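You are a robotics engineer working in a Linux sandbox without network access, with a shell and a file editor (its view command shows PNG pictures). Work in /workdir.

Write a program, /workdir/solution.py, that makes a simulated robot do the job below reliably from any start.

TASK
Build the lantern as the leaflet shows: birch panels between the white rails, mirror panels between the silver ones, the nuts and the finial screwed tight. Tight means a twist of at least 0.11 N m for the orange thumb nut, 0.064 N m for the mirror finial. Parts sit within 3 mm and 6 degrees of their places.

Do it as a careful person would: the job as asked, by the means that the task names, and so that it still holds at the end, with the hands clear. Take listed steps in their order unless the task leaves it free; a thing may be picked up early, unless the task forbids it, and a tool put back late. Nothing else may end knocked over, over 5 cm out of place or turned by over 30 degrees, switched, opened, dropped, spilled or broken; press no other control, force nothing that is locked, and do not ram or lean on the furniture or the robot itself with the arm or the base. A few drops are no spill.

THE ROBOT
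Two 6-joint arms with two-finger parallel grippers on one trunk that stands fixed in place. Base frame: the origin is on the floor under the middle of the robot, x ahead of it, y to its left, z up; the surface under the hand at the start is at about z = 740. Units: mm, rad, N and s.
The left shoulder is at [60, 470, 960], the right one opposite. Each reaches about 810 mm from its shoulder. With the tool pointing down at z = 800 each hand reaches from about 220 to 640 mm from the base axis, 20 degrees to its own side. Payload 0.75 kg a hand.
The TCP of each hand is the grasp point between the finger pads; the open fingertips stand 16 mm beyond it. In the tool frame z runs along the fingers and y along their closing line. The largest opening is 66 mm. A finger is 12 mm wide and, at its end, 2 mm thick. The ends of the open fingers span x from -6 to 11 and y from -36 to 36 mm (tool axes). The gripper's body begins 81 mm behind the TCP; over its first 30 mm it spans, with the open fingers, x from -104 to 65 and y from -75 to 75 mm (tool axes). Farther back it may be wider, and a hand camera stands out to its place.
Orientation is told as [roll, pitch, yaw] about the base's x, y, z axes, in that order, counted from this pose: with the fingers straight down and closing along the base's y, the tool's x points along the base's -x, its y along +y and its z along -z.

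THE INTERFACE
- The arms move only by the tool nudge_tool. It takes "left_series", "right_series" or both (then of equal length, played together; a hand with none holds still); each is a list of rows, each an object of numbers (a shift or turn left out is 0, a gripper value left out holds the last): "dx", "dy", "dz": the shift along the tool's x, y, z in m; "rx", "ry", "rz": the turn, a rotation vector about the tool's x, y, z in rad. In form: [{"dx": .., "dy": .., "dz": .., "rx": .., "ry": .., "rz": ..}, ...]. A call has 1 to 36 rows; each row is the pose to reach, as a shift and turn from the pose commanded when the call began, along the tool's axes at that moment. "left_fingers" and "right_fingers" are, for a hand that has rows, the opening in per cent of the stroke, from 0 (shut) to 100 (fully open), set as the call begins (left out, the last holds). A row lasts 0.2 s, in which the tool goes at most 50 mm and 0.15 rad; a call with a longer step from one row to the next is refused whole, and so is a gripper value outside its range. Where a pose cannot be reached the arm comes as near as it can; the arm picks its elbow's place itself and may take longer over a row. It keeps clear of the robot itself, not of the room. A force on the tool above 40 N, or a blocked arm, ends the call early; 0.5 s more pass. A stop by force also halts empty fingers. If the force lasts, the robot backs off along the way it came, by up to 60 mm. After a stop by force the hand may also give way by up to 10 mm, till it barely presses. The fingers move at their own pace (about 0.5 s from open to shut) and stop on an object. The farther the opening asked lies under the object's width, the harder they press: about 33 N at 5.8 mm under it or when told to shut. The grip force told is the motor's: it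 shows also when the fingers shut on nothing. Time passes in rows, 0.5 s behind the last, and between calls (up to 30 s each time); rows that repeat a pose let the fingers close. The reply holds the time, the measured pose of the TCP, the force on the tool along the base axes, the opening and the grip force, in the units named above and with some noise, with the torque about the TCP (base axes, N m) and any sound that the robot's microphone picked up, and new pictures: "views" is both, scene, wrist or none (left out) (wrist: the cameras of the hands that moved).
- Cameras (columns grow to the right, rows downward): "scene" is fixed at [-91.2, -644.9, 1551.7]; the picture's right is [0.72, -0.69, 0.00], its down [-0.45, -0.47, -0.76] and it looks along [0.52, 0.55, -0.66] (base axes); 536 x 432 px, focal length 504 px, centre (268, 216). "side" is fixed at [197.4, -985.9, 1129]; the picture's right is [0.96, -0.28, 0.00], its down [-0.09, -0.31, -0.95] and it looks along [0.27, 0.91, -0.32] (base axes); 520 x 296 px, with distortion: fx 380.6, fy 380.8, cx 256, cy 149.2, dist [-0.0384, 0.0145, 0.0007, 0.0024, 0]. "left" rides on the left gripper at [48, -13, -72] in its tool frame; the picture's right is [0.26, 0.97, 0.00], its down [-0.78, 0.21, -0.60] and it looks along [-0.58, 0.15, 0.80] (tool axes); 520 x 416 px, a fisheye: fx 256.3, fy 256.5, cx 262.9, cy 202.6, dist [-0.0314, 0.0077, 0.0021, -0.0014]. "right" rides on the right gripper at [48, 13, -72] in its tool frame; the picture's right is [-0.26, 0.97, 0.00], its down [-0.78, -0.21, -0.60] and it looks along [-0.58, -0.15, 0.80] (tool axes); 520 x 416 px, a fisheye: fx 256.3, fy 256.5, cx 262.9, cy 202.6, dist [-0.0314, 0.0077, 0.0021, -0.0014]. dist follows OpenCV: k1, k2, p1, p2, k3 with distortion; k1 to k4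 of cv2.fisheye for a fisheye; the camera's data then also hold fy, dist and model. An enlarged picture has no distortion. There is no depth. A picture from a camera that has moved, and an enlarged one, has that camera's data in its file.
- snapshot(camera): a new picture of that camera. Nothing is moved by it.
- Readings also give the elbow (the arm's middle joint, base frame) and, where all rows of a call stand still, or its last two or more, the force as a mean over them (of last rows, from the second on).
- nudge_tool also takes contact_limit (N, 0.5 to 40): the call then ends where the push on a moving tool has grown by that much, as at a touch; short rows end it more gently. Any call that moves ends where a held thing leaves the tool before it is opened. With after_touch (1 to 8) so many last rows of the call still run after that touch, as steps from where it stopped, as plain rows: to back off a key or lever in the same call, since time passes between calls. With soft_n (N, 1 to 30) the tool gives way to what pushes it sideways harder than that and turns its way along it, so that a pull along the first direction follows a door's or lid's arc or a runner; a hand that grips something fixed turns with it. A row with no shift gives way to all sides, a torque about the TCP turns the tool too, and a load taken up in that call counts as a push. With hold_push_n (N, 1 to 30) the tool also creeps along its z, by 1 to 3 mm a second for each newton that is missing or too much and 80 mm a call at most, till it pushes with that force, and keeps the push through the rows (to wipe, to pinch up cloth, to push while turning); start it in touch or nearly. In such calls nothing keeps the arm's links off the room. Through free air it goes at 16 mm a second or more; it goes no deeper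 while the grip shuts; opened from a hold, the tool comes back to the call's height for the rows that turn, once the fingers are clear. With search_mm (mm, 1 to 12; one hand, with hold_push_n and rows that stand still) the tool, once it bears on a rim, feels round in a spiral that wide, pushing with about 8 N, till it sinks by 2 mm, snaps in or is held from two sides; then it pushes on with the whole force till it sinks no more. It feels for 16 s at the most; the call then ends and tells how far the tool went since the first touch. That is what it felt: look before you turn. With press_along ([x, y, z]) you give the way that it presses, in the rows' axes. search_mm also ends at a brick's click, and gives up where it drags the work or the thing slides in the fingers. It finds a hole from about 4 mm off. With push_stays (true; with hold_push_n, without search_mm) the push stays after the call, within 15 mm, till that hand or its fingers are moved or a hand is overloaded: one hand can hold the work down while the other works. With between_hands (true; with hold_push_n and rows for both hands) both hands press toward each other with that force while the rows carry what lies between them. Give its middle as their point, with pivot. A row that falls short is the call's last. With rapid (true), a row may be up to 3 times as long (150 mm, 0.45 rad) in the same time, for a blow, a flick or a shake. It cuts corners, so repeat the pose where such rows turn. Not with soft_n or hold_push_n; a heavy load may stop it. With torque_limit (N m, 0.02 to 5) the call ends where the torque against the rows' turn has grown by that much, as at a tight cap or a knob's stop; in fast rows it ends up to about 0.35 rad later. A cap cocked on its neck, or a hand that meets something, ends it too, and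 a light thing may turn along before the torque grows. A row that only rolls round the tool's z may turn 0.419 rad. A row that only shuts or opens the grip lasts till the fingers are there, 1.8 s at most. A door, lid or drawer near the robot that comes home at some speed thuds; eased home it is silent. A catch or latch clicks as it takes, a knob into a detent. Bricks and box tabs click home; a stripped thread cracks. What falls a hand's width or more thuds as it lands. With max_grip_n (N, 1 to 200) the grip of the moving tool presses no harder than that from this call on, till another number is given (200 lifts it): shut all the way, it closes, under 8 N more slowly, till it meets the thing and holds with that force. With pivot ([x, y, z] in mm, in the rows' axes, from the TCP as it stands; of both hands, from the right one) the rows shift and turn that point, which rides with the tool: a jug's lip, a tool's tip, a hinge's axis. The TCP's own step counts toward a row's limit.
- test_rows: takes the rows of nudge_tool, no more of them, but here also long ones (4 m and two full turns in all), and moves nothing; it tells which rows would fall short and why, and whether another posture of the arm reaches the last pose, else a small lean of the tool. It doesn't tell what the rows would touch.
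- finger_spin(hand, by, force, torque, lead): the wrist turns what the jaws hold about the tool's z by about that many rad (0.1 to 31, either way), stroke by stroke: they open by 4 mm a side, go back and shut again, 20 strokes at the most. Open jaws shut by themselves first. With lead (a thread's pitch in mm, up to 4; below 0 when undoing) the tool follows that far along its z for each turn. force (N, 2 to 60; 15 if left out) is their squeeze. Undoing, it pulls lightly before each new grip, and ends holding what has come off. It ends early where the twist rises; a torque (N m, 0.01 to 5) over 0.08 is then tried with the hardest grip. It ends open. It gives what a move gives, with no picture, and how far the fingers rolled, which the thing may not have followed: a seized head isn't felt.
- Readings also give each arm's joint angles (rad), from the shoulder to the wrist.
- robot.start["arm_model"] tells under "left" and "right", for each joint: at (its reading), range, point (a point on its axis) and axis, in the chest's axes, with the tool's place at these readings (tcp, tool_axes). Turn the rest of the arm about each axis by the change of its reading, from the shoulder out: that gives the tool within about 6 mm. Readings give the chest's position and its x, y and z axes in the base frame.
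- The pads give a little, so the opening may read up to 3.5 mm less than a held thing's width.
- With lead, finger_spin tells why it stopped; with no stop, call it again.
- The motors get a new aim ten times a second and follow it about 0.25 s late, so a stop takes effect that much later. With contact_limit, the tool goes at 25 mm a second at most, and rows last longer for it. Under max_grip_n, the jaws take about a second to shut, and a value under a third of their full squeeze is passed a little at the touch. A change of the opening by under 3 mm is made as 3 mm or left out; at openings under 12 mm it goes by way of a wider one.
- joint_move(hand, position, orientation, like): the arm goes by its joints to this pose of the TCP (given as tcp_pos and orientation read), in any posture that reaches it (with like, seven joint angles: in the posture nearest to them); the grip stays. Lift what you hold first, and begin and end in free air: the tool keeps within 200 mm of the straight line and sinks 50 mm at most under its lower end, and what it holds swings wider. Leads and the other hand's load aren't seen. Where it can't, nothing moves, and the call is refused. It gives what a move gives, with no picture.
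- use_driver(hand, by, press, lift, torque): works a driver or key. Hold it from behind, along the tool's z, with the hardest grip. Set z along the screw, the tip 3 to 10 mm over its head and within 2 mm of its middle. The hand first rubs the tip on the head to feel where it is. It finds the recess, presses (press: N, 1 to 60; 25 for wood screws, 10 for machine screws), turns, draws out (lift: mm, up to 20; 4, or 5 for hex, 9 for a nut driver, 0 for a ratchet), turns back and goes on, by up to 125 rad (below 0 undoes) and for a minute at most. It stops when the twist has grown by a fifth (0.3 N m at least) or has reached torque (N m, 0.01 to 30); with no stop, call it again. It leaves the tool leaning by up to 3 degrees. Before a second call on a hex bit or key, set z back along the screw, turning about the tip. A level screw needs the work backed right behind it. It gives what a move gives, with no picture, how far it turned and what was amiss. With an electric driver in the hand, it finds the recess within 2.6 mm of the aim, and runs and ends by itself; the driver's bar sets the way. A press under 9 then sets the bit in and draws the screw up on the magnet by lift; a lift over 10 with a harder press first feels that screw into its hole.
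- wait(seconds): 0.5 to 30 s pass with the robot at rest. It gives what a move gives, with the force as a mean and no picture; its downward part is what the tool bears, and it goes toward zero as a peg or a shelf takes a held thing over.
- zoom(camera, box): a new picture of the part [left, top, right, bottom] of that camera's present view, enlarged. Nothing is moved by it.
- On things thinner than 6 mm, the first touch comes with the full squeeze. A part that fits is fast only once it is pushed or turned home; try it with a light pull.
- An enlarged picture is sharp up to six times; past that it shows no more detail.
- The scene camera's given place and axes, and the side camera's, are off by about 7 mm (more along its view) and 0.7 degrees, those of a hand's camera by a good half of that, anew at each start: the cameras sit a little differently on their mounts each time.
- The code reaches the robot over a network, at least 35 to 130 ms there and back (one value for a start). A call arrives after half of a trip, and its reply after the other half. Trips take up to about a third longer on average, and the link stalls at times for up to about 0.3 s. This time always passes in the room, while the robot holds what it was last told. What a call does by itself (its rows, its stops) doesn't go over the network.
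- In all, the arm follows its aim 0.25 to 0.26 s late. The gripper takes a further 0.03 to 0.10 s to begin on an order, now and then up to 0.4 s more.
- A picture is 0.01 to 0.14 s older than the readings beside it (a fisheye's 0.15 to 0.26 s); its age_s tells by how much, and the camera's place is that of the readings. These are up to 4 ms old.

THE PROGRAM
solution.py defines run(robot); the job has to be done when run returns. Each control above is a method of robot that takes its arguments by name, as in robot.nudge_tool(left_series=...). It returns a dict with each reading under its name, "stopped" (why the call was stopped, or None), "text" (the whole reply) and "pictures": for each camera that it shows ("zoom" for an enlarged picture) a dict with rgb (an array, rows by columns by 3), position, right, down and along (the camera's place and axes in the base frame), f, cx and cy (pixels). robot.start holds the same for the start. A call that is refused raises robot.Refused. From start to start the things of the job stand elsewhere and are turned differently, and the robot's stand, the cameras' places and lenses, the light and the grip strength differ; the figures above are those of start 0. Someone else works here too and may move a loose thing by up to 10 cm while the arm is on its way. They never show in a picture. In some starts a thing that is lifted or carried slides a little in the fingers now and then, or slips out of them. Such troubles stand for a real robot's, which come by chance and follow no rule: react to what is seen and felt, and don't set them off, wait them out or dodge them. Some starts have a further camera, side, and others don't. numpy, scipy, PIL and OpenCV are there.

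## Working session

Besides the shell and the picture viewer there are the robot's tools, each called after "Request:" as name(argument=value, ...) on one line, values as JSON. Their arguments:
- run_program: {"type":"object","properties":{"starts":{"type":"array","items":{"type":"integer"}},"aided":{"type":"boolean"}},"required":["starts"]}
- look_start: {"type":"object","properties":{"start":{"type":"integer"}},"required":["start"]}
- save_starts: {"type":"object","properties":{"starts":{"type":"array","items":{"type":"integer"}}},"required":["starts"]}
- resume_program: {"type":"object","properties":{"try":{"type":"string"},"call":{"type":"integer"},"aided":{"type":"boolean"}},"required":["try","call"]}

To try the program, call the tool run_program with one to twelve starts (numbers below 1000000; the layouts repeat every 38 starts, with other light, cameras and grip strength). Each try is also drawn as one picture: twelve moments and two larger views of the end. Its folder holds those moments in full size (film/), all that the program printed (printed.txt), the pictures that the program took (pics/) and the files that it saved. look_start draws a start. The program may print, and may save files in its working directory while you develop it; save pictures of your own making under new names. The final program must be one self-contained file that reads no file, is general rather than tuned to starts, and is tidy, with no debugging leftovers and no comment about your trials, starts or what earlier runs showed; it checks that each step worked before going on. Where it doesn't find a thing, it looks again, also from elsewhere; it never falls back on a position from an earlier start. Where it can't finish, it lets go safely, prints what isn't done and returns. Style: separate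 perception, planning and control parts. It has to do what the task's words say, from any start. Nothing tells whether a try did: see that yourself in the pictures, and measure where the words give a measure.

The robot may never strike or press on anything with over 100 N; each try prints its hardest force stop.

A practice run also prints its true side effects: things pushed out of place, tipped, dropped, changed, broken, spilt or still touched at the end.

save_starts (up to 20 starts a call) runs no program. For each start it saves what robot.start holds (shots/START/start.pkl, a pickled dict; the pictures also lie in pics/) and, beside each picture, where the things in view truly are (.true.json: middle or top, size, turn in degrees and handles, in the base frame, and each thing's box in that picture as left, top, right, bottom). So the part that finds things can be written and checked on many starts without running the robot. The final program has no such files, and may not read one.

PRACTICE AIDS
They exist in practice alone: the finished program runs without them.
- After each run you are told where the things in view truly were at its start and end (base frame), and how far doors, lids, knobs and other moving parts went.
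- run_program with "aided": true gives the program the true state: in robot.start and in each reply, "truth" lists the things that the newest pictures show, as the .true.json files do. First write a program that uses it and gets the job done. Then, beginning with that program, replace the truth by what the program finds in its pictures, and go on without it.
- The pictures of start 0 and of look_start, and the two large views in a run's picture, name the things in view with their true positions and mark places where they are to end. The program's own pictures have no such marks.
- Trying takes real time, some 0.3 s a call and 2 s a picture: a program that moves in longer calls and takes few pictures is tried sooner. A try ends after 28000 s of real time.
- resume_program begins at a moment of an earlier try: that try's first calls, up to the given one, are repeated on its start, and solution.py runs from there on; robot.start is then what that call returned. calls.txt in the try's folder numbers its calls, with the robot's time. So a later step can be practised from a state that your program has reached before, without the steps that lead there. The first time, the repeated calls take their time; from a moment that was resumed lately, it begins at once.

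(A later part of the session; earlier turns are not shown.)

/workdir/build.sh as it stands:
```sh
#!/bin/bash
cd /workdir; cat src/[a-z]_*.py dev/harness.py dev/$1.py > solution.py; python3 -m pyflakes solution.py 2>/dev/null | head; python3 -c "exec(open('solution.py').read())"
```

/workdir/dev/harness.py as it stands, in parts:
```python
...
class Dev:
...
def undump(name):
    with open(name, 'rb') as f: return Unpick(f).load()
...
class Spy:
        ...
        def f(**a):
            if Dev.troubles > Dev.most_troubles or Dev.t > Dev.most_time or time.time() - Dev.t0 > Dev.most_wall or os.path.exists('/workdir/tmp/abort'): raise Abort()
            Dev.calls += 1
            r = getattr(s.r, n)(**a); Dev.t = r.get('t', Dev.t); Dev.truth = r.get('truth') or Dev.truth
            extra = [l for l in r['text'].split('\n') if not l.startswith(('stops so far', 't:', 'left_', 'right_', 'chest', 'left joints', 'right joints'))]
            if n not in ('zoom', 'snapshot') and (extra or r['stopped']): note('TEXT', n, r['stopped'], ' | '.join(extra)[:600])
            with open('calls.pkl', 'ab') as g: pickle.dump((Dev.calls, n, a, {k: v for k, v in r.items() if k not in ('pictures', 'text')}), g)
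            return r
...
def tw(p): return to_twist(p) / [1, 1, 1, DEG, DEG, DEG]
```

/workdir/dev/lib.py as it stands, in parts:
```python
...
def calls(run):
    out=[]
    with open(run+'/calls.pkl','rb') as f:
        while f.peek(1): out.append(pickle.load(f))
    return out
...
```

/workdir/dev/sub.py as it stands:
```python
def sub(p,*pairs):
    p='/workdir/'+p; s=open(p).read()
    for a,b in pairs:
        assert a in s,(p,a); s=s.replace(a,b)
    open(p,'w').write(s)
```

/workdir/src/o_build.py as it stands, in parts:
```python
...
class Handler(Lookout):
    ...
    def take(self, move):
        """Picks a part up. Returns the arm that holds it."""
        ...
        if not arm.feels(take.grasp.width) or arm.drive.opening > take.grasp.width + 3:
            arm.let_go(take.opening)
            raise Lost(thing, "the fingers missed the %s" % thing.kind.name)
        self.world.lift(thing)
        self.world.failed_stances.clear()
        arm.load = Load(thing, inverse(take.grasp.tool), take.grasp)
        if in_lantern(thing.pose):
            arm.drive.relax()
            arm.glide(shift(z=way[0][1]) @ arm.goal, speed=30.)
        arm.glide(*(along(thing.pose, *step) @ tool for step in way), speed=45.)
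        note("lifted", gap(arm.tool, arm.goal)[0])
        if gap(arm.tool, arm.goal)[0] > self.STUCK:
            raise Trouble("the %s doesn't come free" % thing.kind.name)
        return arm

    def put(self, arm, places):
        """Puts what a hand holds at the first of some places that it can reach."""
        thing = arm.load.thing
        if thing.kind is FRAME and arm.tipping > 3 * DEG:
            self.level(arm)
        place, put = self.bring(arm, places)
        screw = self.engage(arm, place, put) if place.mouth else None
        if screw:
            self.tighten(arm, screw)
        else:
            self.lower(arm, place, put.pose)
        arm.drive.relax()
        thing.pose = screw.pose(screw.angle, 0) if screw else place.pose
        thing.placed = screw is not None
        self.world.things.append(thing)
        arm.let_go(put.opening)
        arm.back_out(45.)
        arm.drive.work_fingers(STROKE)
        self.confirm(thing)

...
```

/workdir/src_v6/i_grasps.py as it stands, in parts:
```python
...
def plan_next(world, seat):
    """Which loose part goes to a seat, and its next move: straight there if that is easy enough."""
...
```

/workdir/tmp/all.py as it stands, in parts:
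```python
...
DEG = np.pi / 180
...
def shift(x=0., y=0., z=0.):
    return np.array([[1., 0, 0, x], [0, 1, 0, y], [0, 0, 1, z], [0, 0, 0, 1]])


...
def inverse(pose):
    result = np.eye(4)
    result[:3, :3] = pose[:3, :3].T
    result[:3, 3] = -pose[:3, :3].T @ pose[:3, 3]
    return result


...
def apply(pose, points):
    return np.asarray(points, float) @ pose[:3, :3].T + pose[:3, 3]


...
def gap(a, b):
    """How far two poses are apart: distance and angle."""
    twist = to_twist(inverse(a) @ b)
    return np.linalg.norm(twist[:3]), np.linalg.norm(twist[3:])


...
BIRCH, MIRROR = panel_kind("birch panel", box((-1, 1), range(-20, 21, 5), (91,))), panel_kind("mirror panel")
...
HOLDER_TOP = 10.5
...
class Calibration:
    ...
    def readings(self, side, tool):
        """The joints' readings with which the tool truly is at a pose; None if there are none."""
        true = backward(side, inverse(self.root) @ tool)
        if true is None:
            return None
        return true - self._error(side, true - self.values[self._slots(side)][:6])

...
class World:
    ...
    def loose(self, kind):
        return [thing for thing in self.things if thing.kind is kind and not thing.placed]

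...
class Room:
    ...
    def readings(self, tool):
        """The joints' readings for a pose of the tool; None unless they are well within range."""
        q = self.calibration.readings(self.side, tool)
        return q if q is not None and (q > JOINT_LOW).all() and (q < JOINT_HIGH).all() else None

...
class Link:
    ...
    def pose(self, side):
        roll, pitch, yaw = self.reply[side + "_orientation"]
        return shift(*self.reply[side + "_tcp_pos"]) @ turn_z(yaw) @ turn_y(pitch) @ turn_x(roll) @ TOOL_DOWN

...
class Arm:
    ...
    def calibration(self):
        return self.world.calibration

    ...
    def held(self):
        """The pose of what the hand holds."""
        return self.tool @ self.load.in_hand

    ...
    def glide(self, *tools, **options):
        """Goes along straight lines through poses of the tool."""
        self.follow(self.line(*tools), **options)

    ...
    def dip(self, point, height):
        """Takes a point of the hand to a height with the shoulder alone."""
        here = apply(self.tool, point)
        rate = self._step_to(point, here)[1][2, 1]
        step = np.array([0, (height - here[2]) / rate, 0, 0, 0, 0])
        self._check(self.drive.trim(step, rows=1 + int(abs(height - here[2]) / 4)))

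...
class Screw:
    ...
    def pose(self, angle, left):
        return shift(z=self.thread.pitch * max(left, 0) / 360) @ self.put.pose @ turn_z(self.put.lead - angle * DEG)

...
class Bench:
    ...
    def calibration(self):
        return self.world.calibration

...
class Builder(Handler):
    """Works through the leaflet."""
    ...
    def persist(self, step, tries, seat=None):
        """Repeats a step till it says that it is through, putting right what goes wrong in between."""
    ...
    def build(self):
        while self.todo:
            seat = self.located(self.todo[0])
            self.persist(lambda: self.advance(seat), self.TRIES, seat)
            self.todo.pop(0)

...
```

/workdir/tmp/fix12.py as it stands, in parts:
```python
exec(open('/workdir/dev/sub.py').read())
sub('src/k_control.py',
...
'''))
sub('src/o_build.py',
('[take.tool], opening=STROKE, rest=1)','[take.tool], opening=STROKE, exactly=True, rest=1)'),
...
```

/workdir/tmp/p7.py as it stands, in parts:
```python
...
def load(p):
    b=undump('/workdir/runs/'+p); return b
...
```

```bash
cd /workdir; awk '$1>=63' runs/024_start56/log.txt | cut -c1-150 | grep -v "aim\|watch\|back"
```

```text
  63   99.7 anchor right 0.90 471 [ 1.5   0.73  1.82 -0.   -0.19  0.06]
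  64  101.7 travel right 3 6.84 True
  65  101.7 anchor right 0.91 508 [ 0.91  0.11  0.51 -0.01 -0.11  0.02]
  65  101.7 found candle 0.70 [-225.71   47.61    0.  ] 1.00 1 59.31
  65  101.7 found roof 0.62 [-106.19 -117.67    0.  ] 1.00 1 30.46
  65  101.7 found nut 0.55 [-270.64  -11.24    0.  ] 1.00 3 41.69
  65  101.7 found post 0.55 [ 67.46 183.73   0.  ] 1.00 6 101.32
  65  101.7 found post 0.55 [131.4 152.3   0. ] 1.00 5 55.05
  65  101.7 found post 0.54 [201.27 191.92   0.  ] 1.00 4 64.24
  65  101.7 found post 0.52 [137.23 223.77   0.  ] 1.00 3 55.53
  65  101.7 found nut 0.52 [-332.02  -69.93    0.  ] 1.00 2 63.93
  65  101.7 found nut 0.51 [-383.4   -76.29    0.  ] 1.00 1 30.46
  65  101.7 found finial 0.48 [-272.12  -94.93    0.  ] 1.00 1 39.95
  65  101.7 found frame 0.47 [-244.61 -215.94    0.  ] 1.00 1 21.24
  65  101.7 found post 0.46 [205.46 263.9    0.  ] 1.00 2 56.18
  65  101.7 found post 0.44 [270.16 232.07   0.  ] 1.00 1 55.51
  65  101.7 found mirror panel 0.40 [386.87  91.34   0.  ] 1.00 3 169.63
  65  101.7 found mirror panel 0.39 [308.88  46.24   0.  ] 1.00 2 44.27
  65  101.7 found birch panel 0.38 [308.98 145.18   0.  ] 1.00 3 79.46
  65  101.7 found mirror panel 0.36 [231.51   0.48   0.  ] 1.00 1 44.00
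  65  101.7 found birch panel 0.33 [153.42  55.29   0.  ] 1.00 2 60.00
  65  101.7 found birch panel 0.31 [231.32 100.34   0.  ] 1.00 1 43.85
  65  101.7 missing {}
  65  101.7 CHECKPOINT nut cpu 28.67 wall 175.16
  65  101.7 PLAN nut right 4.21 45.00 True [ -0.   -65.13 119.1 ] 80.00 20.00 8.72
  66  129.8 travel right 10 6.36 True
  68  130.6 seen nut 0.87 0.81 62 [-0.84  0.    1.21 -0.08  0.06 -0.25]
  73  136.9 gripped 19.70 [ 0.54  0.5  -0.51 -0.28 -0.42  0.06] 22.00
  74  139.2 lifted 0.33
  75  143.9 travel right 10 8.28 True
  77  148.0 travel left 3 8.67 True
  79  149.0 anchor left 0.87 392 [ 0.05  0.15  0.16  0.02 -0.06  0.06]
  80  149.0 anchor right 0.89 358 [-0.49  0.19  0.86 -0.01 -0.03  0.06]
  80  149.0 held nut 0.83 65 [ 0.08  0.8  -0.78] [ 1.03  1.35 -0.  ] [0.35 0.27 0.14]
  83  153.6 PECK nut (0, 0) [-0.35 -0.56 -0.51] [ 0.48  0.65 -0.31]
  85  157.9 PULL -0.06
  86  158.7 PULL 0.06
  87  159.5 PULL 0.31
  87  159.5 VERDICT True
  90  164.2 anchor left 0.89 392 [ 0.5  -0.86 -0.06  0.01 -0.05 -0.05]
  91  164.2 anchor right 0.95 364 [-0.3  -0.34  0.88 -0.01 -0.07 -0.02]
  91  164.2 held nut 0.82 65 [ 0.66  0.17 -0.04] [ 0.38 -0.09 -0.  ] [0.41 0.34 0.16]
  92  166.3 PECK nut (0, 0) [-0.08  0.53 -0.7 ] [0.3  0.9  0.12]
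  94  170.5 PULL 0.04
  95  171.3 PULL 0.31
  96  172.2 PULL 0.69
  96  172.2 VERDICT True
  98  178.5 stroke 80 1990 19.90 0.10 [ 0.15 -0.37  2.01]
 100  185.0 stroke 80 1910 20.40 0.06 [-0.28  0.27  1.5 ]
 102  191.2 stroke 80 1830 20.40 0.07 [-0.35 -0.22 -0.16]
 104  197.8 stroke 80 1750 19.70 0.03 [-0.38 -0.01  1.1 ]
 106  204.5 stroke 80 1670 19.60 0.06 [-0.25 -0.25  0.34]
 108  211.1 stroke 80 1590 20.10 0.08 [-0.57  0.66  1.48]
 110  217.3 stroke 80 1510 20.60 0.07 [-0.11  0.02  0.81]
 112  223.8 stroke 80 1430 20.10 0.14 [-0.19  0.1   1.31]
 114  230.2 stroke 80 1350 19.60 0.08 [0.45 0.05 1.25]
 116  236.9 stroke 80 1270 19.70 0.03 [ 0.07 -0.04  1.42]
 118  243.4 stroke 80 1190 20.20 0.08 [-0.02 -0.45  0.72]
 120  249.9 stroke 80 1110 20.40 0.09 [ 0.04 -0.19  0.88]
 122  256.6 stroke 80 1030 20.10 0.10 [ 0.16 -0.71  1.34]
 124  263.0 stroke 80 950 19.60 0.11 [-0.32  0.05  0.6 ]
 126  269.4 stroke 80 870 19.90 0.05 [-0.04 -0.37  1.52]
 128  276.0 stroke 80 790 20.40 0.14 [ 0.07 -0.88  1.17]
 130  282.6 stroke 80 710 20.40 0.14 [ 0.06 -0.25  0.83]
 132  289.1 stroke 80 630 19.70 0.11 [ 0.18 -0.23  1.17]
 134  295.8 stroke 80 550 19.70 0.09 [0.22 0.12 1.25]
 136  302.2 stroke 80 470 20.20 0.12 [ 0.19 -0.47  1.55]
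 138  308.8 stroke 80 390 20.40 0.07 [ 0.46 -0.38  1.86]
 140  315.2 stroke 80 310 20.10 0.13 [-0.06  0.33  1.44]
 142  321.7 stroke 80 230 19.60 0.08 [ 0.22 -0.18  2.91]
 144  328.1 stroke 80 150 19.70 0.08 [-0.52 -0.21  1.26]
 146  334.8 stroke 80 70 20.20 0.10 [-0.68  0.33  1.5 ]
 148  341.1 stroke 70 0 20.60 0.11 [-0.29 -0.2   2.18]
 150  347.3 stroke 30 -30 19.70 -0.20 [-0.14  0.45  2.38]
 152  352.5 stroke 30 -60 19.70 -0.19 [-1.14  0.38  2.4 ]
 155  359.6 TEXT nudge_tool stopped in row 10 (right hand): the torque grew by the amount asked; the commanded pose is now the measured one stopped in
 155  359.6 stroke 30 -90 19.60 -0.08 [-1.6   1.58  3.7 ]
 161  365.1 anchor left 0.87 390 [ 0.83 -0.06 -0.31  0.04 -0.06  0.39]
 162  365.1 anchor right 0.93 299 [ 0.31  0.29  0.45 -0.02 -0.03  0.11]
 162  365.1 placed nut 0.83 124 [0.32 0.56 0.51 0.06 0.72 0.  ] [0.19 0.16 0.15]
 163  368.6 travel left 3 5.31 True
 164  371.5 travel right 3 19.98 False
 165  372.3 END cpu 32.64 wall 835.66 rss 269
```

View /workdir/runs/024_start208/film.png

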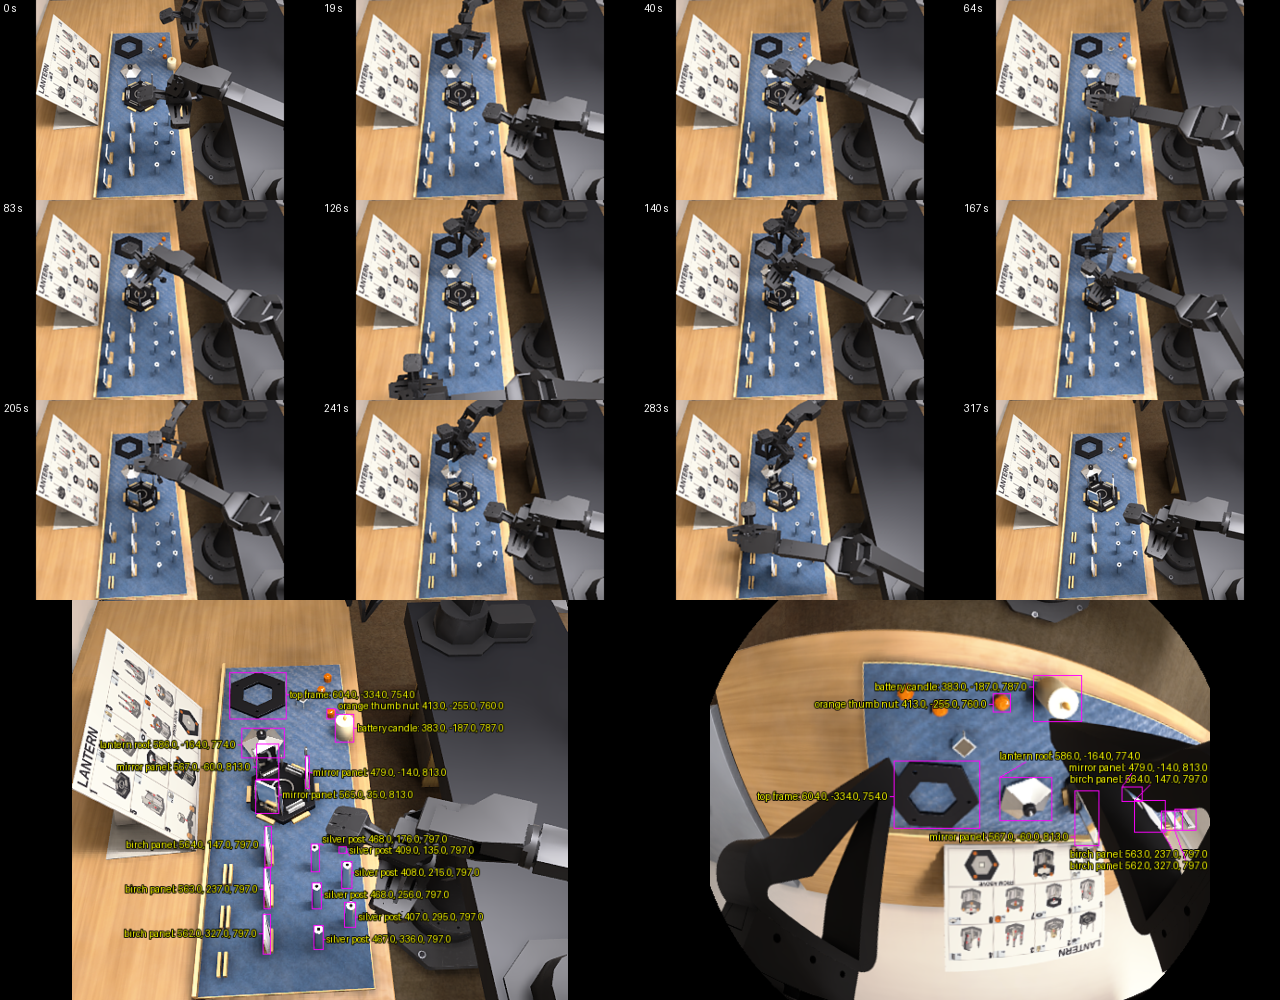

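```bash
cd /workdir; cat > tmp/f2.py <<'E'
import pickle,sys,numpy as np
np.set_printoptions(precision=1,suppress=True,linewidth=200)
run=sys.argv[1]; prev=None
with open(run+'/calls.pkl','rb') as f:
    while f.peek(1):
        n,name,a,r=pickle.load(f); s=sys.argv[4]
        if 'left_tcp_pos' not in r: continue
        q=np.delete(r[s+'_joint angles'],2)
        if int(sys.argv[2])<=n<=int(sys.argv[3]):
            rows=a.get(s+'_series',[]); last=[round(1e3*rows[-1][k],1) for k in ('dx','dy','dz','rx','ry','rz')] if rows else ''
            print(n,len(rows),last,r[s+'_tcp_pos'],np.array(r[s+'_orientation'])*57.3,'F',r[s+'_force'],'w',r[s+'_gripper_width'],'dq',(q-prev)*1e3, q.round(2) if n==int(sys.argv[2]) else '')
        prev=q
E
python3 tmp/f2.py runs/024_start208 72 77 left; echo; python3 tmp/f2.py runs/024_start208 118 129 left; echo; python3 tmp/f2.py runs/024_start208 191 203 left;  grep -n "def pickup" -A28 src/*.py; sed -n 1,111p src/b_robot.py
```

```text
72 1 [-16.1, 1.7, -16.7, -23.7, 0.3, 21.9] [655.8, 370.9, 858.0] [  3.8 -40.2 -88.8] F [17.0, 1.6, -3.5] w 22.9 dq [  3. -14.   3.   0.   1.  -2.] [-0.1  1.   0.8  0.7  1.4 -1.7]
73 1 [7.4, -2.0, 3.8, 9.5, 0.2, -12.4] [655.6, 370.9, 858.4] [  4.  -40.2 -88.9] F [10.2, 0.7, -2.0] w 22.9 dq [ 0. -3.  5.  0. -3. -1.] 
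74 1 [8.2, -4.1, 12.3, 19.9, 0.9, -13.9] [654.9, 371.1, 855.3] [  3.5 -40.1 -88.5] F [-3.0, -0.3, 1.8] w 22.9 dq [ 0.  3.  0. -2.  0.  1.] 
75 3 [6.6, -2.5, 7.3, 13.3, 2.0, -12.1] [653.0, 371.1, 846.2] [  2.5 -40.  -87.8] F [-1.1, -0.2, 2.5] w 22.9 dq [ 0. 11.  9. -1. -7. -1.] 
76 1 [0.0, 0.0, 0.0, 0.0, 0.0, 0.0] [652.8, 370.9, 845.4] [  2.5 -40.  -87.9] F [-8.8, -0.7, 2.7] w 4.0 dq [ 0.  1.  0.  0.  2. -2.] 
77 6 [-37.5, 6.2, -47.3, -31.7, -0.1, 19.9] [653.4, 370.5, 880.3] [  1.7 -39.9 -87.1] F [2.6, -0.4, -4.1] w 3.9 dq [  2. -28. -63. -14.  73.  71.] 

118 1 [0.0, 0.0, 0.0, 0.0, 0.0, 0.0] [656.2, 283.2, 876.1] [  6.6 -40.4 -89.4] F [-0.1, -0.2, -0.4] w 23.3 dq [0. 0. 0. 0. 0. 0.] [ 0.1  1.   0.8  0.7  1.2 -1.6]
119 5 [24.6, -7.8, 30.1, -1.6, 3.4, -29.4] [653.3, 283.0, 844.2] [  5.8 -40.3 -87.3] F [-7.4, 1.5, 2.4] w 23.3 dq [  4.  17.  72.  20. -77. -35.] 
120 1 [-11.8, 6.5, -10.2, -20.5, -4.1, 23.8] [653.9, 280.8, 844.7] [  6.2 -40.3 -87.7] F [-2.2, 0.3, -1.8] w 23.3 dq [ 3.  0. -2.  0. -5. -2.] 
121 1 [-0.6, 3.3, -2.2, -11.4, -1.1, 4.6] [656.9, 280.3, 848.5] [  7.3 -40.4 -88.5] F [-4.9, -0.3, -2.1] w 23.3 dq [  0.   0. -10.   0.  -2.  -3.] 
122 3 [17.3, -9.9, 17.8, 35.0, 10.4, -27.2] [655.6, 280.6, 837.9] [  6.4 -40.3 -88. ] F [-3.4, 0.4, 1.8] w 23.3 dq [ 0. 20. -4.  1. -1. -4.] 
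123 1 [0.0, 0.0, 0.0, 0.0, 0.0, 0.0] [654.1, 280.3, 837.5] [  5.7 -40.2 -87.7] F [-12.5, 2.6, 3.7] w 4.7 dq [ 0.  0.  0. -3.  8.  5.] 
124 6 [-36.8, 7.6, -45.4, -31.8, -7.9, 19.1] [647.4, 281.3, 837.9] [  4.3 -39.1 -88.2] F [27.5, -3.6, -18.4] w 4.3 dq [  4.  -9.   5. -25.  28.   6.] 
125 0  [646.7, 281.4, 838.3] [  4.1 -39.  -88.1] F [25.4, -5.0, -19.2] w 4.2 dq [ 0.  0.  0. -1.  4.  1.] 
126 0  [646.5, 281.3, 838.7] [  4.1 -38.8 -88.2] F [25.3, -4.8, -19.8] w 4.2 dq [ 1.  0.  0. -4.  2.  2.] 
127 1 [30.4, -14.8, 35.3, 58.8, 28.5, 1.3] [646.5, 281.6, 838.6] [  5.1 -39.  -89.5] F [14.8, -2.3, 1.2] w 4.0 dq [ -1.  -2.   4.   5.  -4. -23.] 
128 16 [-87.8, 8.3, -109.6, 12.6, 8.2, -9.6] [645.6, 282.0, 987.1] [  4.1 -38.4 -88.1] F [-14.3, 1.6, -2.4] w 3.9 dq [   1.  -63. -384.  -71.  351.  309.] 
129 11 [-208.3, -200.1, 182.8, 106.8, -34.2, -7.3] [467.8, -8.6, 964.1] [ -1.5 -39.8 -88.6] F [3.0, -2.0, 1.1] w 3.9 dq [ 594. -211.  482.  -47. -478.  316.] 

191 5 [26.7, -5.8, 29.4, 12.6, 5.1, -11.9] [647.9, 193.1, 848.2] [  6.4 -40.4 -87.2] F [0.8, -1.0, 3.0] w 22.9 dq [  0.  35.  34.  21. -56. -45.] [ 0.3  1.   0.8  0.7  1.1 -1.5]
192 1 [-12.6, 7.8, -13.2, -28.3, -8.6, 19.1] [651.6, 192.7, 855.5] [  7.7 -40.5 -88.1] F [8.8, -2.3, -0.2] w 22.9 dq [  0.   1. -22.  -7.   6.   5.] 
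193 1 [13.4, -8.3, 14.1, 31.2, 18.2, -18.5] [648.4, 194.2, 848.4] [  6.6 -40.1 -87.3] F [1.2, -0.3, 2.6] w 22.9 dq [ 0. -1. 21.  0. -6. -2.] 
194 1 [-14.1, 7.1, -14.1, -31.3, -13.3, 22.5] [648.6, 194.3, 846.4] [  6.7 -39.9 -87.4] F [11.6, -3.0, -1.5] w 22.9 dq [ 0.  1.  0. -2. -1. -1.] 
195 3 [18.7, -9.0, 17.4, 32.6, 19.7, -24.2] [646.8, 195.3, 840.9] [  6.3 -39.6 -87.2] F [-0.5, 0.1, 2.4] w 22.9 dq [ 0.  2. 15. -1. -7. -7.] 
196 1 [0.0, 0.0, 0.0, 0.0, 0.0, 0.0] [645.4, 195.2, 839.6] [  6.  -39.6 -87.4] F [-9.6, 4.1, 3.8] w 4.6 dq [ 0.  2.  0.  1.  5. -6.] 
197 6 [-39.0, 8.8, -45.3, -32.1, -25.5, 21.8] [641.6, 191.6, 848.9] [  4.9 -38.9 -88. ] F [28.4, -7.8, -13.7] w 4.1 dq [  7.   0. -38. -22.  50.  28.] 
198 0  [641.6, 191.6, 849.1] [  4.9 -38.9 -88. ] F [27.6, -7.2, -14.6] w 4.1 dq [0. 0. 0. 0. 0. 0.] 
199 0  [641.6, 191.6, 849.3] [  5.  -38.9 -88. ] F [27.2, -7.9, -13.9] w 4.1 dq [0. 0. 0. 0. 0. 0.] 
200 1 [22.9, -12.5, 29.4, 46.4, 29.8, 6.3] [640.8, 191.9, 849.1] [  5.8 -38.8 -89.2] F [15.3, -3.3, 1.6] w 4.0 dq [  0.  -5.  12.   1.  -7. -21.] 
201 12 [-59.5, 6.5, -74.0, 12.3, 9.3, -9.0] [640.7, 192.1, 951.9] [  4.8 -38.7 -88.1] F [-15.6, 3.8, -2.5] w 3.9 dq [   0.  -39. -274.  -64.  255.  213.] 
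202 0  [640.8, 192.1, 951.9] [  4.9 -38.7 -88.2] F [-11.1, 2.9, -1.1] w 3.9 dq [ 0.  2. -2.  0.  0.  0.] 
203 11 [-157.1, -193.6, 97.4, 116.6, -29.0, -16.3] [463.8, -8.1, 968.3] [ -1.3 -40.1 -87.7] F [0.2, -0.8, 2.6] w 3.9 dq [ 445. -299.  510.  -21. -344.  246.] 
src/i_grasps.py:191:def pickup(kind, pose):
src/i_grasps.py-192-    """Where a loose part is, as a place to take it from. A panel may be taken askew from its holder."""
src/i_grasps.py-193-    place = Place(kind, pose, kind.lying_turns if toppled(pose) else kind.turns, [(0, 50)])
src/i_grasps.py-194-    if kind in PANELS and not toppled(pose):
src/i_grasps.py-195-        if in_lantern(pose):
src/i_grasps.py-196-            return place._replace(way=SLOT_WAY)
src/i_grasps.py-197-        return place._replace(way=[(0, 36)], skews=np.array([0, -4, 4, -8, 8]) * DEG)
src/i_grasps.py-198-    return place._replace(way=[(0, max(30., ROD_TOPS[0] + 5 - pose[2, 3]))]) if in_lantern(pose) else place
src/i_grasps.py-199-
src/i_grasps.py-200-
src/i_grasps.py-201-def best_leg(rooms, starts, goals, leeway, limit):
src/i_grasps.py-202-    """The move to one of some goals that leaves the least to do."""
src/i_grasps.py-203-    best = None
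src/i_grasps.py-204-    for goal in goals:
src/i_grasps.py-205-        best = plan_move(rooms, starts, goal, leeway, best.cost - 0.3 if best else limit) or best
src/i_grasps.py-206-    return best
src/i_grasps.py-207-
src/i_grasps.py-208-
src/i_grasps.py-209-def goals_before(rooms, stops, goals, limit):
src/i_grasps.py-210-    """Those of some stops from which a goal can be reached, as goals themselves, the nearest to the end first."""
src/i_grasps.py-211-    legs = [best_leg(rooms, {None: pickup(stop.kind, stop.pose)}, goals, TO_TAKE, limit - stop.cost) for stop in stops]
src/i_grasps.py-212-    goals = [Goal(stop, stop.cost + leg.cost) for stop, leg in zip(stops, legs) if leg]
src/i_grasps.py-213-    return sorted(goals, key=lambda goal: goal.to_go)
src/i_grasps.py-214-
src/i_grasps.py-215-
src/i_grasps.py-216-def plan_next(world, seat):
src/i_grasps.py-217-    """Which loose part goes to a seat, and its next move: straight there if that is easy enough."""
src/i_grasps.py-218-    inside = [thing for thing in world.loose(seat.kind) if in_lantern(thing.pose)][:1]
src/i_grasps.py-219-    rooms, things = [world.room(side, without=inside) for side in SIDES], inside or world.loose(seat.kind)


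# ======================================================================
# Models: the robot
# ======================================================================

SIDES = ("left", "right")
SIGN = {"left": -1., "right": 1.}
SHOULDER = {side: np.array([60., -470 * SIGN[side], 960]) for side in SIDES}
ELBOW_OFFSET, LINK, HAND = 59.55, 300., 199.8
JOINT_LOW = np.array([-2.9, -1.7, 0.4, -2.9, 0.25, -2.9])
JOINT_HIGH = np.array([2.9, 1.23, 2.8, 2.9, 2.1, 2.9])
LEVERS = np.array([650., 650, 500, 230, 230, 110])
TOOL_DOWN = np.diag([-1., 1., -1., 1.])
STROKE, FULL_GRIP = 66., 200.
FINGERTIP = 18.5
PAD = np.array([3., 0., 14.])


def lean(azimuth, tilt, roll=0.):
    """The tool's orientation with the fingers tilted from straight down toward an azimuth."""
    return turn_z(azimuth) @ turn_y(-tilt) @ TOOL_DOWN @ turn_z(roll)


def chain(side, q):
    """The joints' axes, a point on each, and the pose of the tool."""
    sign = SIGN[side]
    steps = (turn_z(sign * q[0]), turn_y(q[1]), shift(ELBOW_OFFSET, 0, LINK) @ turn_y(q[2]),
             shift(z=LINK) @ turn_z(sign * q[3]), turn_y(q[4]), turn_z(sign * q[5]))
    pose, axes, points = shift(*SHOULDER[side]), [], []
    for step, column in zip(steps, (2, 1, 1, 2, 1, 2)):
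        pose = pose @ step
        axes.append(pose[:3, column] * (sign if column == 2 else 1))
        points.append(pose[:3, 3])
    return np.array(axes), np.array(points), pose @ shift(z=HAND)


def forward(side, q):
    return chain(side, q)[2]


def jacobian(side, q):
    """The tool's twist, in its own axes, for a turn of each joint."""
    axes, points, tool = chain(side, q)
    return np.r_[(np.cross(axes, tool[:3, 3] - points) @ tool[:3, :3]).T, (axes @ tool[:3, :3]).T]


def backward(side, tool):
    """The joint angles for a pose of the tool, elbow up; None out of reach."""
    wrist = tool[:3, 3] - HAND * tool[:3, 2] - SHOULDER[side]
    upper, kink = np.hypot(ELBOW_OFFSET, LINK), np.arctan2(ELBOW_OFFSET, LINK)
    cosine = (wrist @ wrist - upper ** 2 - LINK ** 2) / (2 * upper * LINK)
    if abs(cosine) > 1:
        return None
    bend, waist = np.arccos(cosine), heading(wrist)
    shoulder = (np.arctan2(np.hypot(*wrist[:2]), wrist[2]) - kink
                - np.arctan2(LINK * np.sin(bend), upper + LINK * cosine))
    rest = (turn_z(waist) @ turn_y(shoulder + bend + kink)).T @ tool
    sign = SIGN[side]
    return np.array([sign * waist, shoulder, bend + kink, sign * heading(rest[:2, 2]),
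                     np.arccos(np.clip(rest[2, 2], -1, 1)), sign * np.arctan2(rest[2, 1], -rest[2, 0])])


def weight_torques(side, q):
    """The torque (N m) that the arm's own weight puts on each joint."""
    axes, points, tool = chain(side, q)
    elbow, wrist = points[2], points[3]
    masses = np.array([0, 0.8, 0.35, 0.4, 0.15, 0.55])
    centres = np.array([points[0], (points[0] + elbow) / 2, elbow + (wrist - elbow) / 3,
                        elbow + (wrist - elbow) * 5 / 6, apply(tool, [0, 0, -147]), apply(tool, [-10, 0, -95])])
    beyond = np.cumsum(masses[::-1])[::-1, None]
    moments = np.cumsum((masses[:, None] * centres)[::-1], axis=0)[::-1] - beyond * points
    return 9.81e-3 * (moments[:, 0] * axes[:, 1] - moments[:, 1] * axes[:, 0])


def camera_mount(side):
    """Where a hand's camera is meant to sit in the tool's axes."""
    sign = SIGN[side]
    mount = shift(48.5, 13 * sign, -72)
    mount[:3, :3] = [[-.2549 * sign, -.776, -.5771], [.967, -.2038 * sign, -.153 * sign], [0, -.597, .8022]]
    u, _, v = np.linalg.svd(mount[:3, :3])
    mount[:3, :3] = u @ v
    return mount


FINGER_HULLS = [np.vstack([box((-2, 8), (0, 2), (FINGERTIP,)), box((-23.5, 20.5), (5.5, 28), (-43,))]),
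                np.vstack([box((-24, 20), (2, 28), (-81, -41)), box((30,), (2, 28), (-64, -52))])]
PALM_HULLS = {side: [box((-35, 30), (-75, 75), (-110, -81)),
                     box((30, 66), (13 * SIGN[side] - 13, 13 * SIGN[side] + 13), (-102, -76)),
                     box((-112, -30), (-25, 25), (-147, -98)),
                     box((-35, 35), (-45, 45), (-235, -110))] for side in SIDES}
FINGER = Solids.of(FINGER_HULLS)
PALM = {side: Solids.of(PALM_HULLS[side]) for side in SIDES}
FINGER_SKIN = np.vstack([surface(hull, 10.) for hull in FINGER_HULLS])
PALM_SKIN = {side: np.vstack([surface(hull, 14.) for hull in PALM_HULLS[side]]) for side in SIDES}
# The front of the robot's body, with the room that the robot keeps round it.
BODY_SKIN = surface(box((100, 178), (-420, 420), (770, 836)), 16.)


def fingers(opening):
    one = FINGER.at(shift(y=opening / 2))
    return Solids.join([one, one.at(np.diag([1., -1, 1, 1]))])


def hand_solids(side, opening):
    return Solids.join([fingers(opening), PALM[side]])


def hand_skin(side, opening):
    one = FINGER_SKIN + [0, opening / 2, 0]
    return np.vstack([one, one * [1, -1, 1], PALM_SKIN[side]])
```

```bash
cd /workdir; sed -n 76,243p src/i_grasps.py; cat dev/lib.py; cat > tmp/sk.py <<'E'
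exec(open('/workdir/dev/lib.py').read())
import glob
def note(*a): pass
for run in sys.argv[1:]:
    log=open(run+'/log.txt').read().split('\n')
    for l in log:
        w=l.split()
        if len(w)>3 and w[2]=='CHECKPOINT' and 'panel' in l:
            b=undump(run+'/cp%04d.pkl'%int(w[0]))
            if any(a.load for a in b.arms.values()) or not b.world.loose(b.todo[0].kind): continue
            m=plan_next(b.world,b.todo[0]); t=m.take
            sk=tw(inverse(t.pose@t.grasp.tool)@t.tool)[3]
            p=apply(inverse(b.calibration.root),t.pose[:3,3])
            if abs(sk)>1 or p[0]>600: print(run[5:],w[0],t.side,'skew %.0f'%sk,p.round(0),'take cost %.1f total %.1f'%(t.cost,m.cost),'q',b.calibration.readings(t.side,t.tool).round(2),flush=True)
E
OMP_NUM_THREADS=1 timeout 500 python3 tmp/sk.py runs/024_start208 runs/023_start208 runs/023_start233 runs/021_start132
```

```text
def stance(room, place, grasp, leeway, limit=np.inf):
    """The best way to stand at a place with a grasp, at a cost under a limit; None if there is none."""
    if place.kind.thread and place.mouth:
        options = sweeping_stances(room, place, grasp)
    else:
        options = plain_stances(room, place, grasp, min(grasp.width + leeway.play, STROKE))
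    best = None
    for option in sorted(options, key=lambda option: option.cost):
        if option.cost >= limit:
            break
        tool = option.tool
        least = least_gap(room, [tool, shift(z=place.way[-1][1]) @ tool], option.opening, leeway.gap)
        if least >= leeway.gap and len(place.way) > 1:
            tools = [tool] + [along(option.pose, *step) @ tool for step in place.way]
            least = min(least, least_gap(room, tools, grasp.width, leeway.gap))
        cost = option.cost + max(0., 7 - least) * 0.15 + max(0., 2 - least)
        if least >= leeway.gap and cost < limit:
            best, limit = option._replace(cost=cost), cost
    return best


class Goal:
    """A place to bring a part to, with the cost from there on and the stances that were worked out for it."""

    def __init__(self, place, to_go=0.):
        self.place, self.to_go, self.stances = place, to_go, {}

    def stance(self, room, index, limit):
        """The stance for leaving a part here with the grasp of an index, if there is one under a limit."""
        tried, put = self.stances.get((room.side, index), (0., None))
        if put is None and tried < limit:
            put = stance(room, self.place, self.place.kind.grasps[index], TO_LEAVE, limit)
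            self.stances[room.side, index] = limit, put
        return put if put and put.cost < limit else None


def plan_move(rooms, starts, goal, leeway, limit):
    """The easiest way for one hand to carry a part to a goal; `starts` maps parts to their places."""
    best = None
    for (index, grasp), room in itertools.product(enumerate(goal.place.kind.grasps), rooms):
        spent = goal.to_go + grasp.cost
        put = goal.stance(room, index, limit - spent)
        for thing, start in starts.items() if put else ():
            take = stance(room, start, grasp, leeway, 2 * (limit - spent - put.cost))
            if take:
                limit = spent + put.cost + take.cost / 2
                best = Move(limit, thing, take, goal.place, put)
    return best


def free_spots(world, radius):
    """Spots on the mat with room round a part of some size, those that suit both arms first."""
    for step in (35, 10):
        spots = world.from_robot(box(*(np.arange(low + radius, high - radius, step) for low, high in World.MAT), (0,)))
        spots = spots[world.solids().distance(spots + [0, 0, 5]) > max(radius + 8, 45)]
        if len(spots) > 2:
            break
    shoulders = np.array([world.calibration.shoulder(side) for side in SIDES])
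    return sorted(spots, key=lambda spot: np.linalg.norm(shoulders - spot, axis=1).max())


def stopovers(world, kind):
    """Free places where a part may stand till it is taken anew, gladly far from the table's front edge.

    A panel doesn't stand safely by itself.
    """
    if kind in PANELS:
        places = [slot._replace(kind=kind, cost=2. if slot.kind is kind else 5.) for slot in world.slots]
        places += [seat(kind, holder.pose, HOLDER_TOP)._replace(cost=4.) for holder in world.loose(HOLDER)]
        return sorted(filter(world.vacant, places), key=lambda place: place.cost)
    yaws = np.arange(0, 360 / kind.folds, 30) * DEG if kind.folds else [0.]
    places = [Place(kind, shift(*spot) @ turn_z(yaw), kind.turns, [(0, 45)],
                    cost=2 + max(0., World.MAT[0][0] + 70 - spot @ world.ahead) / 30)
              for spot in free_spots(world, kind.radius)[:16:2] for yaw in yaws]
    return sorted(places, key=lambda place: place.cost)


def laybys(world, kind):
    """Places in the open where a fallen part may be laid, to be taken from a better side."""
    spots = free_spots(world, kind.height / 2)[:9:2] if kind.length else []
    return [Place(kind, shift(*spot) @ kind.resting(turn_z(yaw * DEG) @ turn_y(np.pi / 2)), kind.lying_turns, [(0, 45)])
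            for spot in spots for yaw in range(0, 360, 45)]


def refuges(world, kind):
    return stopovers(world, kind) + laybys(world, kind)


def in_lantern(pose):
    return np.hypot(*pose[:2, 3]) < PLATE_RADIUS


def sits_in(seat, pose):
    """Whether a part at a pose is well within what its seat allows."""
    off, period = inverse(seat.pose) @ pose, 2 * np.pi / (seat.kind.folds or 360)
    yaw = (heading(off[:2, 0]) + period / 2) % period - period / 2
    return np.linalg.norm(off[:3, 3]) < 2.6 and abs(yaw) < 4.5 * DEG and off[2, 2] > np.cos(4.5 * DEG)


def way_in(place, put):
    """A part's poses on the way to its place, the place itself last."""
    return [along(put.pose, *step) @ put.pose for step in reversed(place.way)] + [put.pose]


def swept(put):
    """A part's poses through the sweep of a stance."""
    return [put.pose @ turn_z(put.lead - angle) for angle in np.linspace(0, put.sweep, int(put.sweep / 0.6) + 2)]


def last_look(place, put):
    """The pose on the way in at which a part is measured: the last before it comes close to anything."""
    return way_in(place, put)[max(0, len(place.way) - 2)]


def pickup(kind, pose):
    """Where a loose part is, as a place to take it from. A panel may be taken askew from its holder."""
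    place = Place(kind, pose, kind.lying_turns if toppled(pose) else kind.turns, [(0, 50)])
    if kind in PANELS and not toppled(pose):
        if in_lantern(pose):
            return place._replace(way=SLOT_WAY)
        return place._replace(way=[(0, 36)], skews=np.array([0, -4, 4, -8, 8]) * DEG)
    return place._replace(way=[(0, max(30., ROD_TOPS[0] + 5 - pose[2, 3]))]) if in_lantern(pose) else place


def best_leg(rooms, starts, goals, leeway, limit):
    """The move to one of some goals that leaves the least to do."""
    best = None
    for goal in goals:
        best = plan_move(rooms, starts, goal, leeway, best.cost - 0.3 if best else limit) or best
    return best


def goals_before(rooms, stops, goals, limit):
    """Those of some stops from which a goal can be reached, as goals themselves, the nearest to the end first."""
    legs = [best_leg(rooms, {None: pickup(stop.kind, stop.pose)}, goals, TO_TAKE, limit - stop.cost) for stop in stops]
    goals = [Goal(stop, stop.cost + leg.cost) for stop, leg in zip(stops, legs) if leg]
    return sorted(goals, key=lambda goal: goal.to_go)


def plan_next(world, seat):
    """Which loose part goes to a seat, and its next move: straight there if that is easy enough."""
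    inside = [thing for thing in world.loose(seat.kind) if in_lantern(thing.pose)][:1]
    rooms, things = [world.room(side, without=inside) for side in SIDES], inside or world.loose(seat.kind)
    starts = {thing: pickup(thing.kind, thing.pose) for thing in things}
    goals, stops = [Goal(seat)], [stop for stop in stopovers(world, seat.kind) if gap(stop.pose, seat.pose)[0] > 1]
    best = best_leg(rooms, starts, goals, TO_TAKE, WORST_COST)
    fallen = any(toppled(thing.pose) for thing in things)
    for easy, stops in ((EASY_COST, stops), (HARD_COST, laybys(world, seat.kind) if fallen else stops)):
        limit = best.cost if best else WORST_COST
        if limit > easy:
            earlier = goals_before(rooms, stops, goals[:4], limit)
            best = best_leg(rooms, starts, earlier, TO_TAKE, limit) or best
            goals += earlier
    best = best or best_leg(rooms, starts, goals, TO_TAKE_WEDGED, WORST_COST)
    if best is None:
        raise Trouble("no way to bring the %s to its place" % seat.kind.name)
    return best


def plan_put(world, side, load, places):
    """The first of some places to which a hand can bring what it holds, and its stance there."""
    room, grasp = world.room(side), load.grasp._replace(tool=inverse(load.in_hand))
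    for place in places:
        put = stance(room, place, grasp, TO_LEAVE_AS_HELD)
        if put:
            return place, put
    raise Trouble("no place for the %s as it is held" % load.thing.kind.name)
import glob,pickle,time,sys,os
SRC=''.join(open(f).read() for f in sorted(glob.glob('/workdir/src/[a-z]_*.py')))
for a in sys.argv[1:]:
    if a.startswith('SCALE='): SRC=SRC.replace('SCALE = 1.008',a)
open('/workdir/tmp/all.py','w').write(SRC)
exec(compile(SRC,'/workdir/tmp/all.py','exec'))
np.set_printoptions(precision=2,suppress=True,linewidth=170)
from PIL import Image
sys.path.insert(0,'/workdir')
from mont import mont
def oldload(path):
    L=pickle.load(open(path+'/log.pkl','rb'))
    for e in L:
        for p in (e['reply'].get('pictures') or {}).values(): p['rgb']=cv2.imdecode(p['rgb'],1)
    return L
def draw(view,model,pose,sc=1.,im=None,col=(255,0,0),gamma=1.):
    if im is None: im=cv2.resize((255*(view.rgb/255)**gamma).clip(0,255).astype(np.uint8),None,fx=sc,fy=sc,interpolation=cv2.INTER_CUBIC)
    if model is None: return im
    E=visible_edges(model,pose,view)
    for u in (view.pixels(apply(inverse(view.pose)@pose,E[:,:3]))+.5)*sc-.5:
        cv2.circle(im,(int(u[0]*16),int(u[1]*16)),10,col,-1,cv2.LINE_AA,4)
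    return im
def sheet(ims,cols=3,sc=1,out='/workdir/tmp/a.png'): mont([Image.fromarray(i) for i in ims],out,cols,sc)
exec(open('/workdir/dev/harness.py').read())
def note(*a): print(' '.join('%.2f' % x if isinstance(x, (float, np.floating)) else str(x) for x in a))
np.set_printoptions(precision=2,suppress=True,linewidth=170)
def calls(run):
    out=[]
    with open(run+'/calls.pkl','rb') as f:
        while f.peek(1): out.append(pickle.load(f))
    return out
def replay(run):
    """(call, side, joint command path, q reading, reply, args)"""
    aim={}; out=[]; L=Link.__new__(Link)
    for n,name,a,r in calls(run):
        if name=='joint_move':
            ro,p,y=a['orientation']; s=a['hand']; aim[s]=shift(*a['position'])@turn_z(y)@turn_y(p)@turn_x(ro)@TOOL_DOWN
            L.reply=r; out.append((n,s,np.array([backward(s,aim[s])]),L.joints(s),r,a))
        if name=='nudge_tool':
            for s in SIDES:
                if s+'_series' in a and s in aim:
                    P=[aim[s]@from_twist(np.array([w[k] for k in ('dx','dy','dz','rx','ry','rz')])*[1e3,1e3,1e3,1,1,1]) for w in a[s+'_series']]
                    aim[s]=P[-1]; L.reply=r; Q=[backward(s,p) for p in P]
                    if all(q is not None for q in Q): out.append((n,s,np.array(Q),L.joints(s),r,a))
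    return out
def scatter(x,y,xl,yl,title='',col=None,size=(380,260),grid=5,lines=False):
    im=np.full((size[1],size[0],3),255,np.uint8); f=lambda a,b:(int((a-xl[0])/(xl[1]-xl[0])*size[0]),int((yl[1]-b)/(yl[1]-yl[0])*size[1]))
    gx,gy=grid if isinstance(grid,tuple) else (grid,grid)
    for g in np.arange(np.ceil(xl[0]/gx)*gx,xl[1],gx): cv2.line(im,f(g,yl[0]),f(g,yl[1]),(0,0,0) if abs(g)<1e-9 else (220,220,220))
    for g in np.arange(np.ceil(yl[0]/gy)*gy,yl[1],gy): cv2.line(im,f(xl[0],g),f(xl[1],g),(0,0,0) if abs(g)<1e-9 else (220,220,220))
    for k,(a,b) in enumerate(zip(x,y)):
        cv2.circle(im,f(a,b),2,(255,0,0) if col is None else col[k],-1)
        if lines and k: cv2.line(im,f(x[k-1],y[k-1]),f(a,b),(150,150,150))
    cv2.putText(im,title,(3,12),0,.4,(0,0,0)); cv2.rectangle(im,(0,0),(size[0]-1,size[1]-1),(0,0,0)); return im

def _balls(self,d):
    self.__dict__.update(d)
    if 'balls' not in d:
        B=[]
        for P in self.planes:
            p=self.points[(self.points@P[:,:3].T+P[:,3]).max(1)<.7]
            if not len(p): B.append([0,0,0,1e4]); continue
            m=(p.min(0)+p.max(0))/2; B.append([*m,np.linalg.norm(p-m,axis=1).max()+4])
        self.balls=np.array(B)
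Solids.__setstate__=_balls
World.failed_stances=[]
024_start208 65 left skew -4 [658. 366. 751.] take cost 2.3 total 3.9 q [-0.05  1.05  0.72  0.72  1.39 -1.71]
024_start208 114 left skew -8 [659. 277. 751.] take cost 2.7 total 6.7 q [ 0.1   1.01  0.83  0.74  1.18 -1.66]
024_start208 179 left skew -8 [659. 186. 751.] take cost 3.9 total 3.6 q [ 0.26  1.11  0.63  0.7   1.15 -1.47]
024_start208 186 left skew -8 [651. 188. 751.] take cost 2.8 total 3.0 q [ 0.26  1.03  0.78  0.72  1.08 -1.49]
023_start208 418 left skew -4 [657. 366. 750.] take cost 2.4 total 4.5 q [-0.03  1.06  0.71  0.72  1.39 -1.71]
023_start208 448 left skew -8 [658. 277. 750.] take cost 2.8 total 9.1 q [ 0.16  1.    0.78  0.54  1.19 -1.54]
023_start208 517 left skew -8 [658. 186. 750.] take cost 4.5 total 5.4 q [ 0.27  1.12  0.59  0.69  1.17 -1.43]
023_start233 413 left skew -8 [657. 320. 748.] take cost 2.6 total 3.0 q [ 0.06  0.96  0.86  0.59  1.2  -1.68]
023_start233 477 left skew -8 [658. 408. 748.] take cost 2.5 total 8.3 q [-0.04  0.93  0.87  0.41  1.24 -1.72]
023_start233 605 left skew -8 [655. 229. 748.] take cost 3.3 total 3.5 q [ 0.21  1.02  0.71  0.55  1.19 -1.49]
021_start132 438 left skew -4 [658. 368. 749.] take cost 2.3 total 4.4 q [-0.03  1.06  0.71  0.72  1.39 -1.72]
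021_start132 467 left skew -8 [659. 278. 749.] take cost 2.8 total 9.0 q [ 0.15  0.99  0.78  0.54  1.2  -1.53]
021_start132 531 left skew -8 [659. 187. 749.] take cost 4.4 total 5.4 q [ 0.28  1.12  0.6   0.69  1.16 -1.43]
```

```bash
cd /workdir; cat > tmp/fix13.py <<'E'
exec(open('/workdir/dev/sub.py').read())
sub('src/o_build.py',
('''            arm.glide(shift(z=way[0][1]) @ arm.goal, speed=30.)
''','''            arm.glide(shift(z=way[0][1]) @ arm.goal, speed=30.)
        elif gap(take.tool, take.pose @ take.grasp.tool)[1] > 2 * DEG:
            self.ease_out(arm)
'''),
('''    def put(self, arm, places):''','''    def ease_out(self, arm):
        """Draws a panel that is held askew out of its holder along the shoulder's arc. A straight pull wedges it."""
        clear = arm.held[2, 3] + HOLDER_TOP
        for _ in range(3):
            if arm.held[2, 3] < clear:
                arm.dip(arm.load.in_hand[:3, 3], arm.held[2, 3] + HOLDER_TOP + 3)
                note("eased", arm.held[2, 3] - clear + HOLDER_TOP, self.link.reply[arm.side + "_force"], arm.drive.opening)

    def put(self, arm, places):'''))
E
python3 tmp/fix13.py; python3 dev/strip.py; (OMP_NUM_THREADS=1 timeout 170 python3 tmp/sk.py runs/023_start2[0-3] &  OMP_NUM_THREADS=1 timeout 170 python3 tmp/sk.py runs/023_start2[4-7]; wait)
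```

```text
unused []
undefined []
unused imports []
2824 lines; long:
023_start24 365 left skew 0 [600. 330. 749.] take cost 0.4 total 0.9 q [ 0.13  0.82  1.08  0.38  1.19 -1.54]
023_start24 466 left skew 0 [601. 239. 749.] take cost 0.6 total 1.0 q [ 0.29  0.9   0.91  0.36  1.21 -1.37]
023_start25 418 left skew 0 [617. 459. 751.] take cost 0.4 total 0.8 q [ 0.05  0.85  0.97 -0.11  1.39  1.6 ]
023_start21 347 left skew 0 [610. 380. 751.] take cost 0.3 total 0.7 q [ 0.11  0.84  1.    0.17  1.31 -1.54]
023_start25 443 left skew 0 [615. 369. 751.] take cost 0.5 total 7.7 q [ 0.08  0.86  0.95  0.25  1.36 -1.57]
023_start21 377 left skew 0 [609. 469. 751.] take cost 0.3 total 7.7 q [-0.05  0.83  1.02  0.17  1.33 -1.7 ]
023_start25 513 left skew 0 [614. 277. 751.] take cost 1.0 total 0.9 q [ 0.24  0.95  0.78  0.24  1.42 -1.39]
023_start21 435 left skew 0 [610. 289. 751.] take cost 0.8 total 0.8 q [ 0.27  0.92  0.84  0.17  1.35 -1.36]
023_start22 363 left skew 0 [607. 328. 749.] take cost 0.4 total 0.9 q [ 0.15  0.86  0.99  0.33  1.28 -1.63]
023_start27 371 left skew 0 [606. 383. 751.] take cost 0.3 total 0.6 q [ 0.13  0.83  1.01  0.14  1.29 -1.55]
023_start27 398 left skew 0 [605. 473. 751.] take cost 0.3 total 7.8 q [-0.04  0.82  1.04  0.14  1.31 -1.7 ]
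023_start22 391 left skew 0 [606. 418. 749.] take cost 0.3 total 5.8 q [ 0.05  0.82  1.04  0.15  1.29 -1.66]
023_start22 460 left skew 0 [608. 238. 749.] take cost 0.9 total 1.2 q [ 0.3   0.95  0.81  0.32  1.31 -1.45]
023_start27 460 left skew 0 [607. 292. 751.] take cost 0.7 total 0.7 q [ 0.29  0.91  0.87  0.13  1.33 -1.36]
023_start23 372 left skew 0 [603. 327. 749.] take cost 0.4 total 0.9 q [ 0.15  0.85  1.02  0.33  1.25 -1.63]
023_start23 402 left skew 0 [602. 417. 749.] take cost 0.3 total 5.6 q [ 0.05  0.81  1.07  0.15  1.26 -1.62]
023_start23 474 left skew 0 [603. 237. 749.] take cost 0.8 total 1.1 q [ 0.31  0.93  0.86  0.32  1.27 -1.44]
```

```bash
cd /workdir; cat > dev/e17.py <<'E'
# short check: mirror panels only
Dev.most_wall = 1000; Dev.most_troubles = 6
def main(robot):
    b = Builder(robot); b.persist(b.prepare, 2)
    b.todo = [s for s in b.todo if s.kind is MIRROR]
    b.build()
E
./build.sh e17
```

```text
(no output)
```

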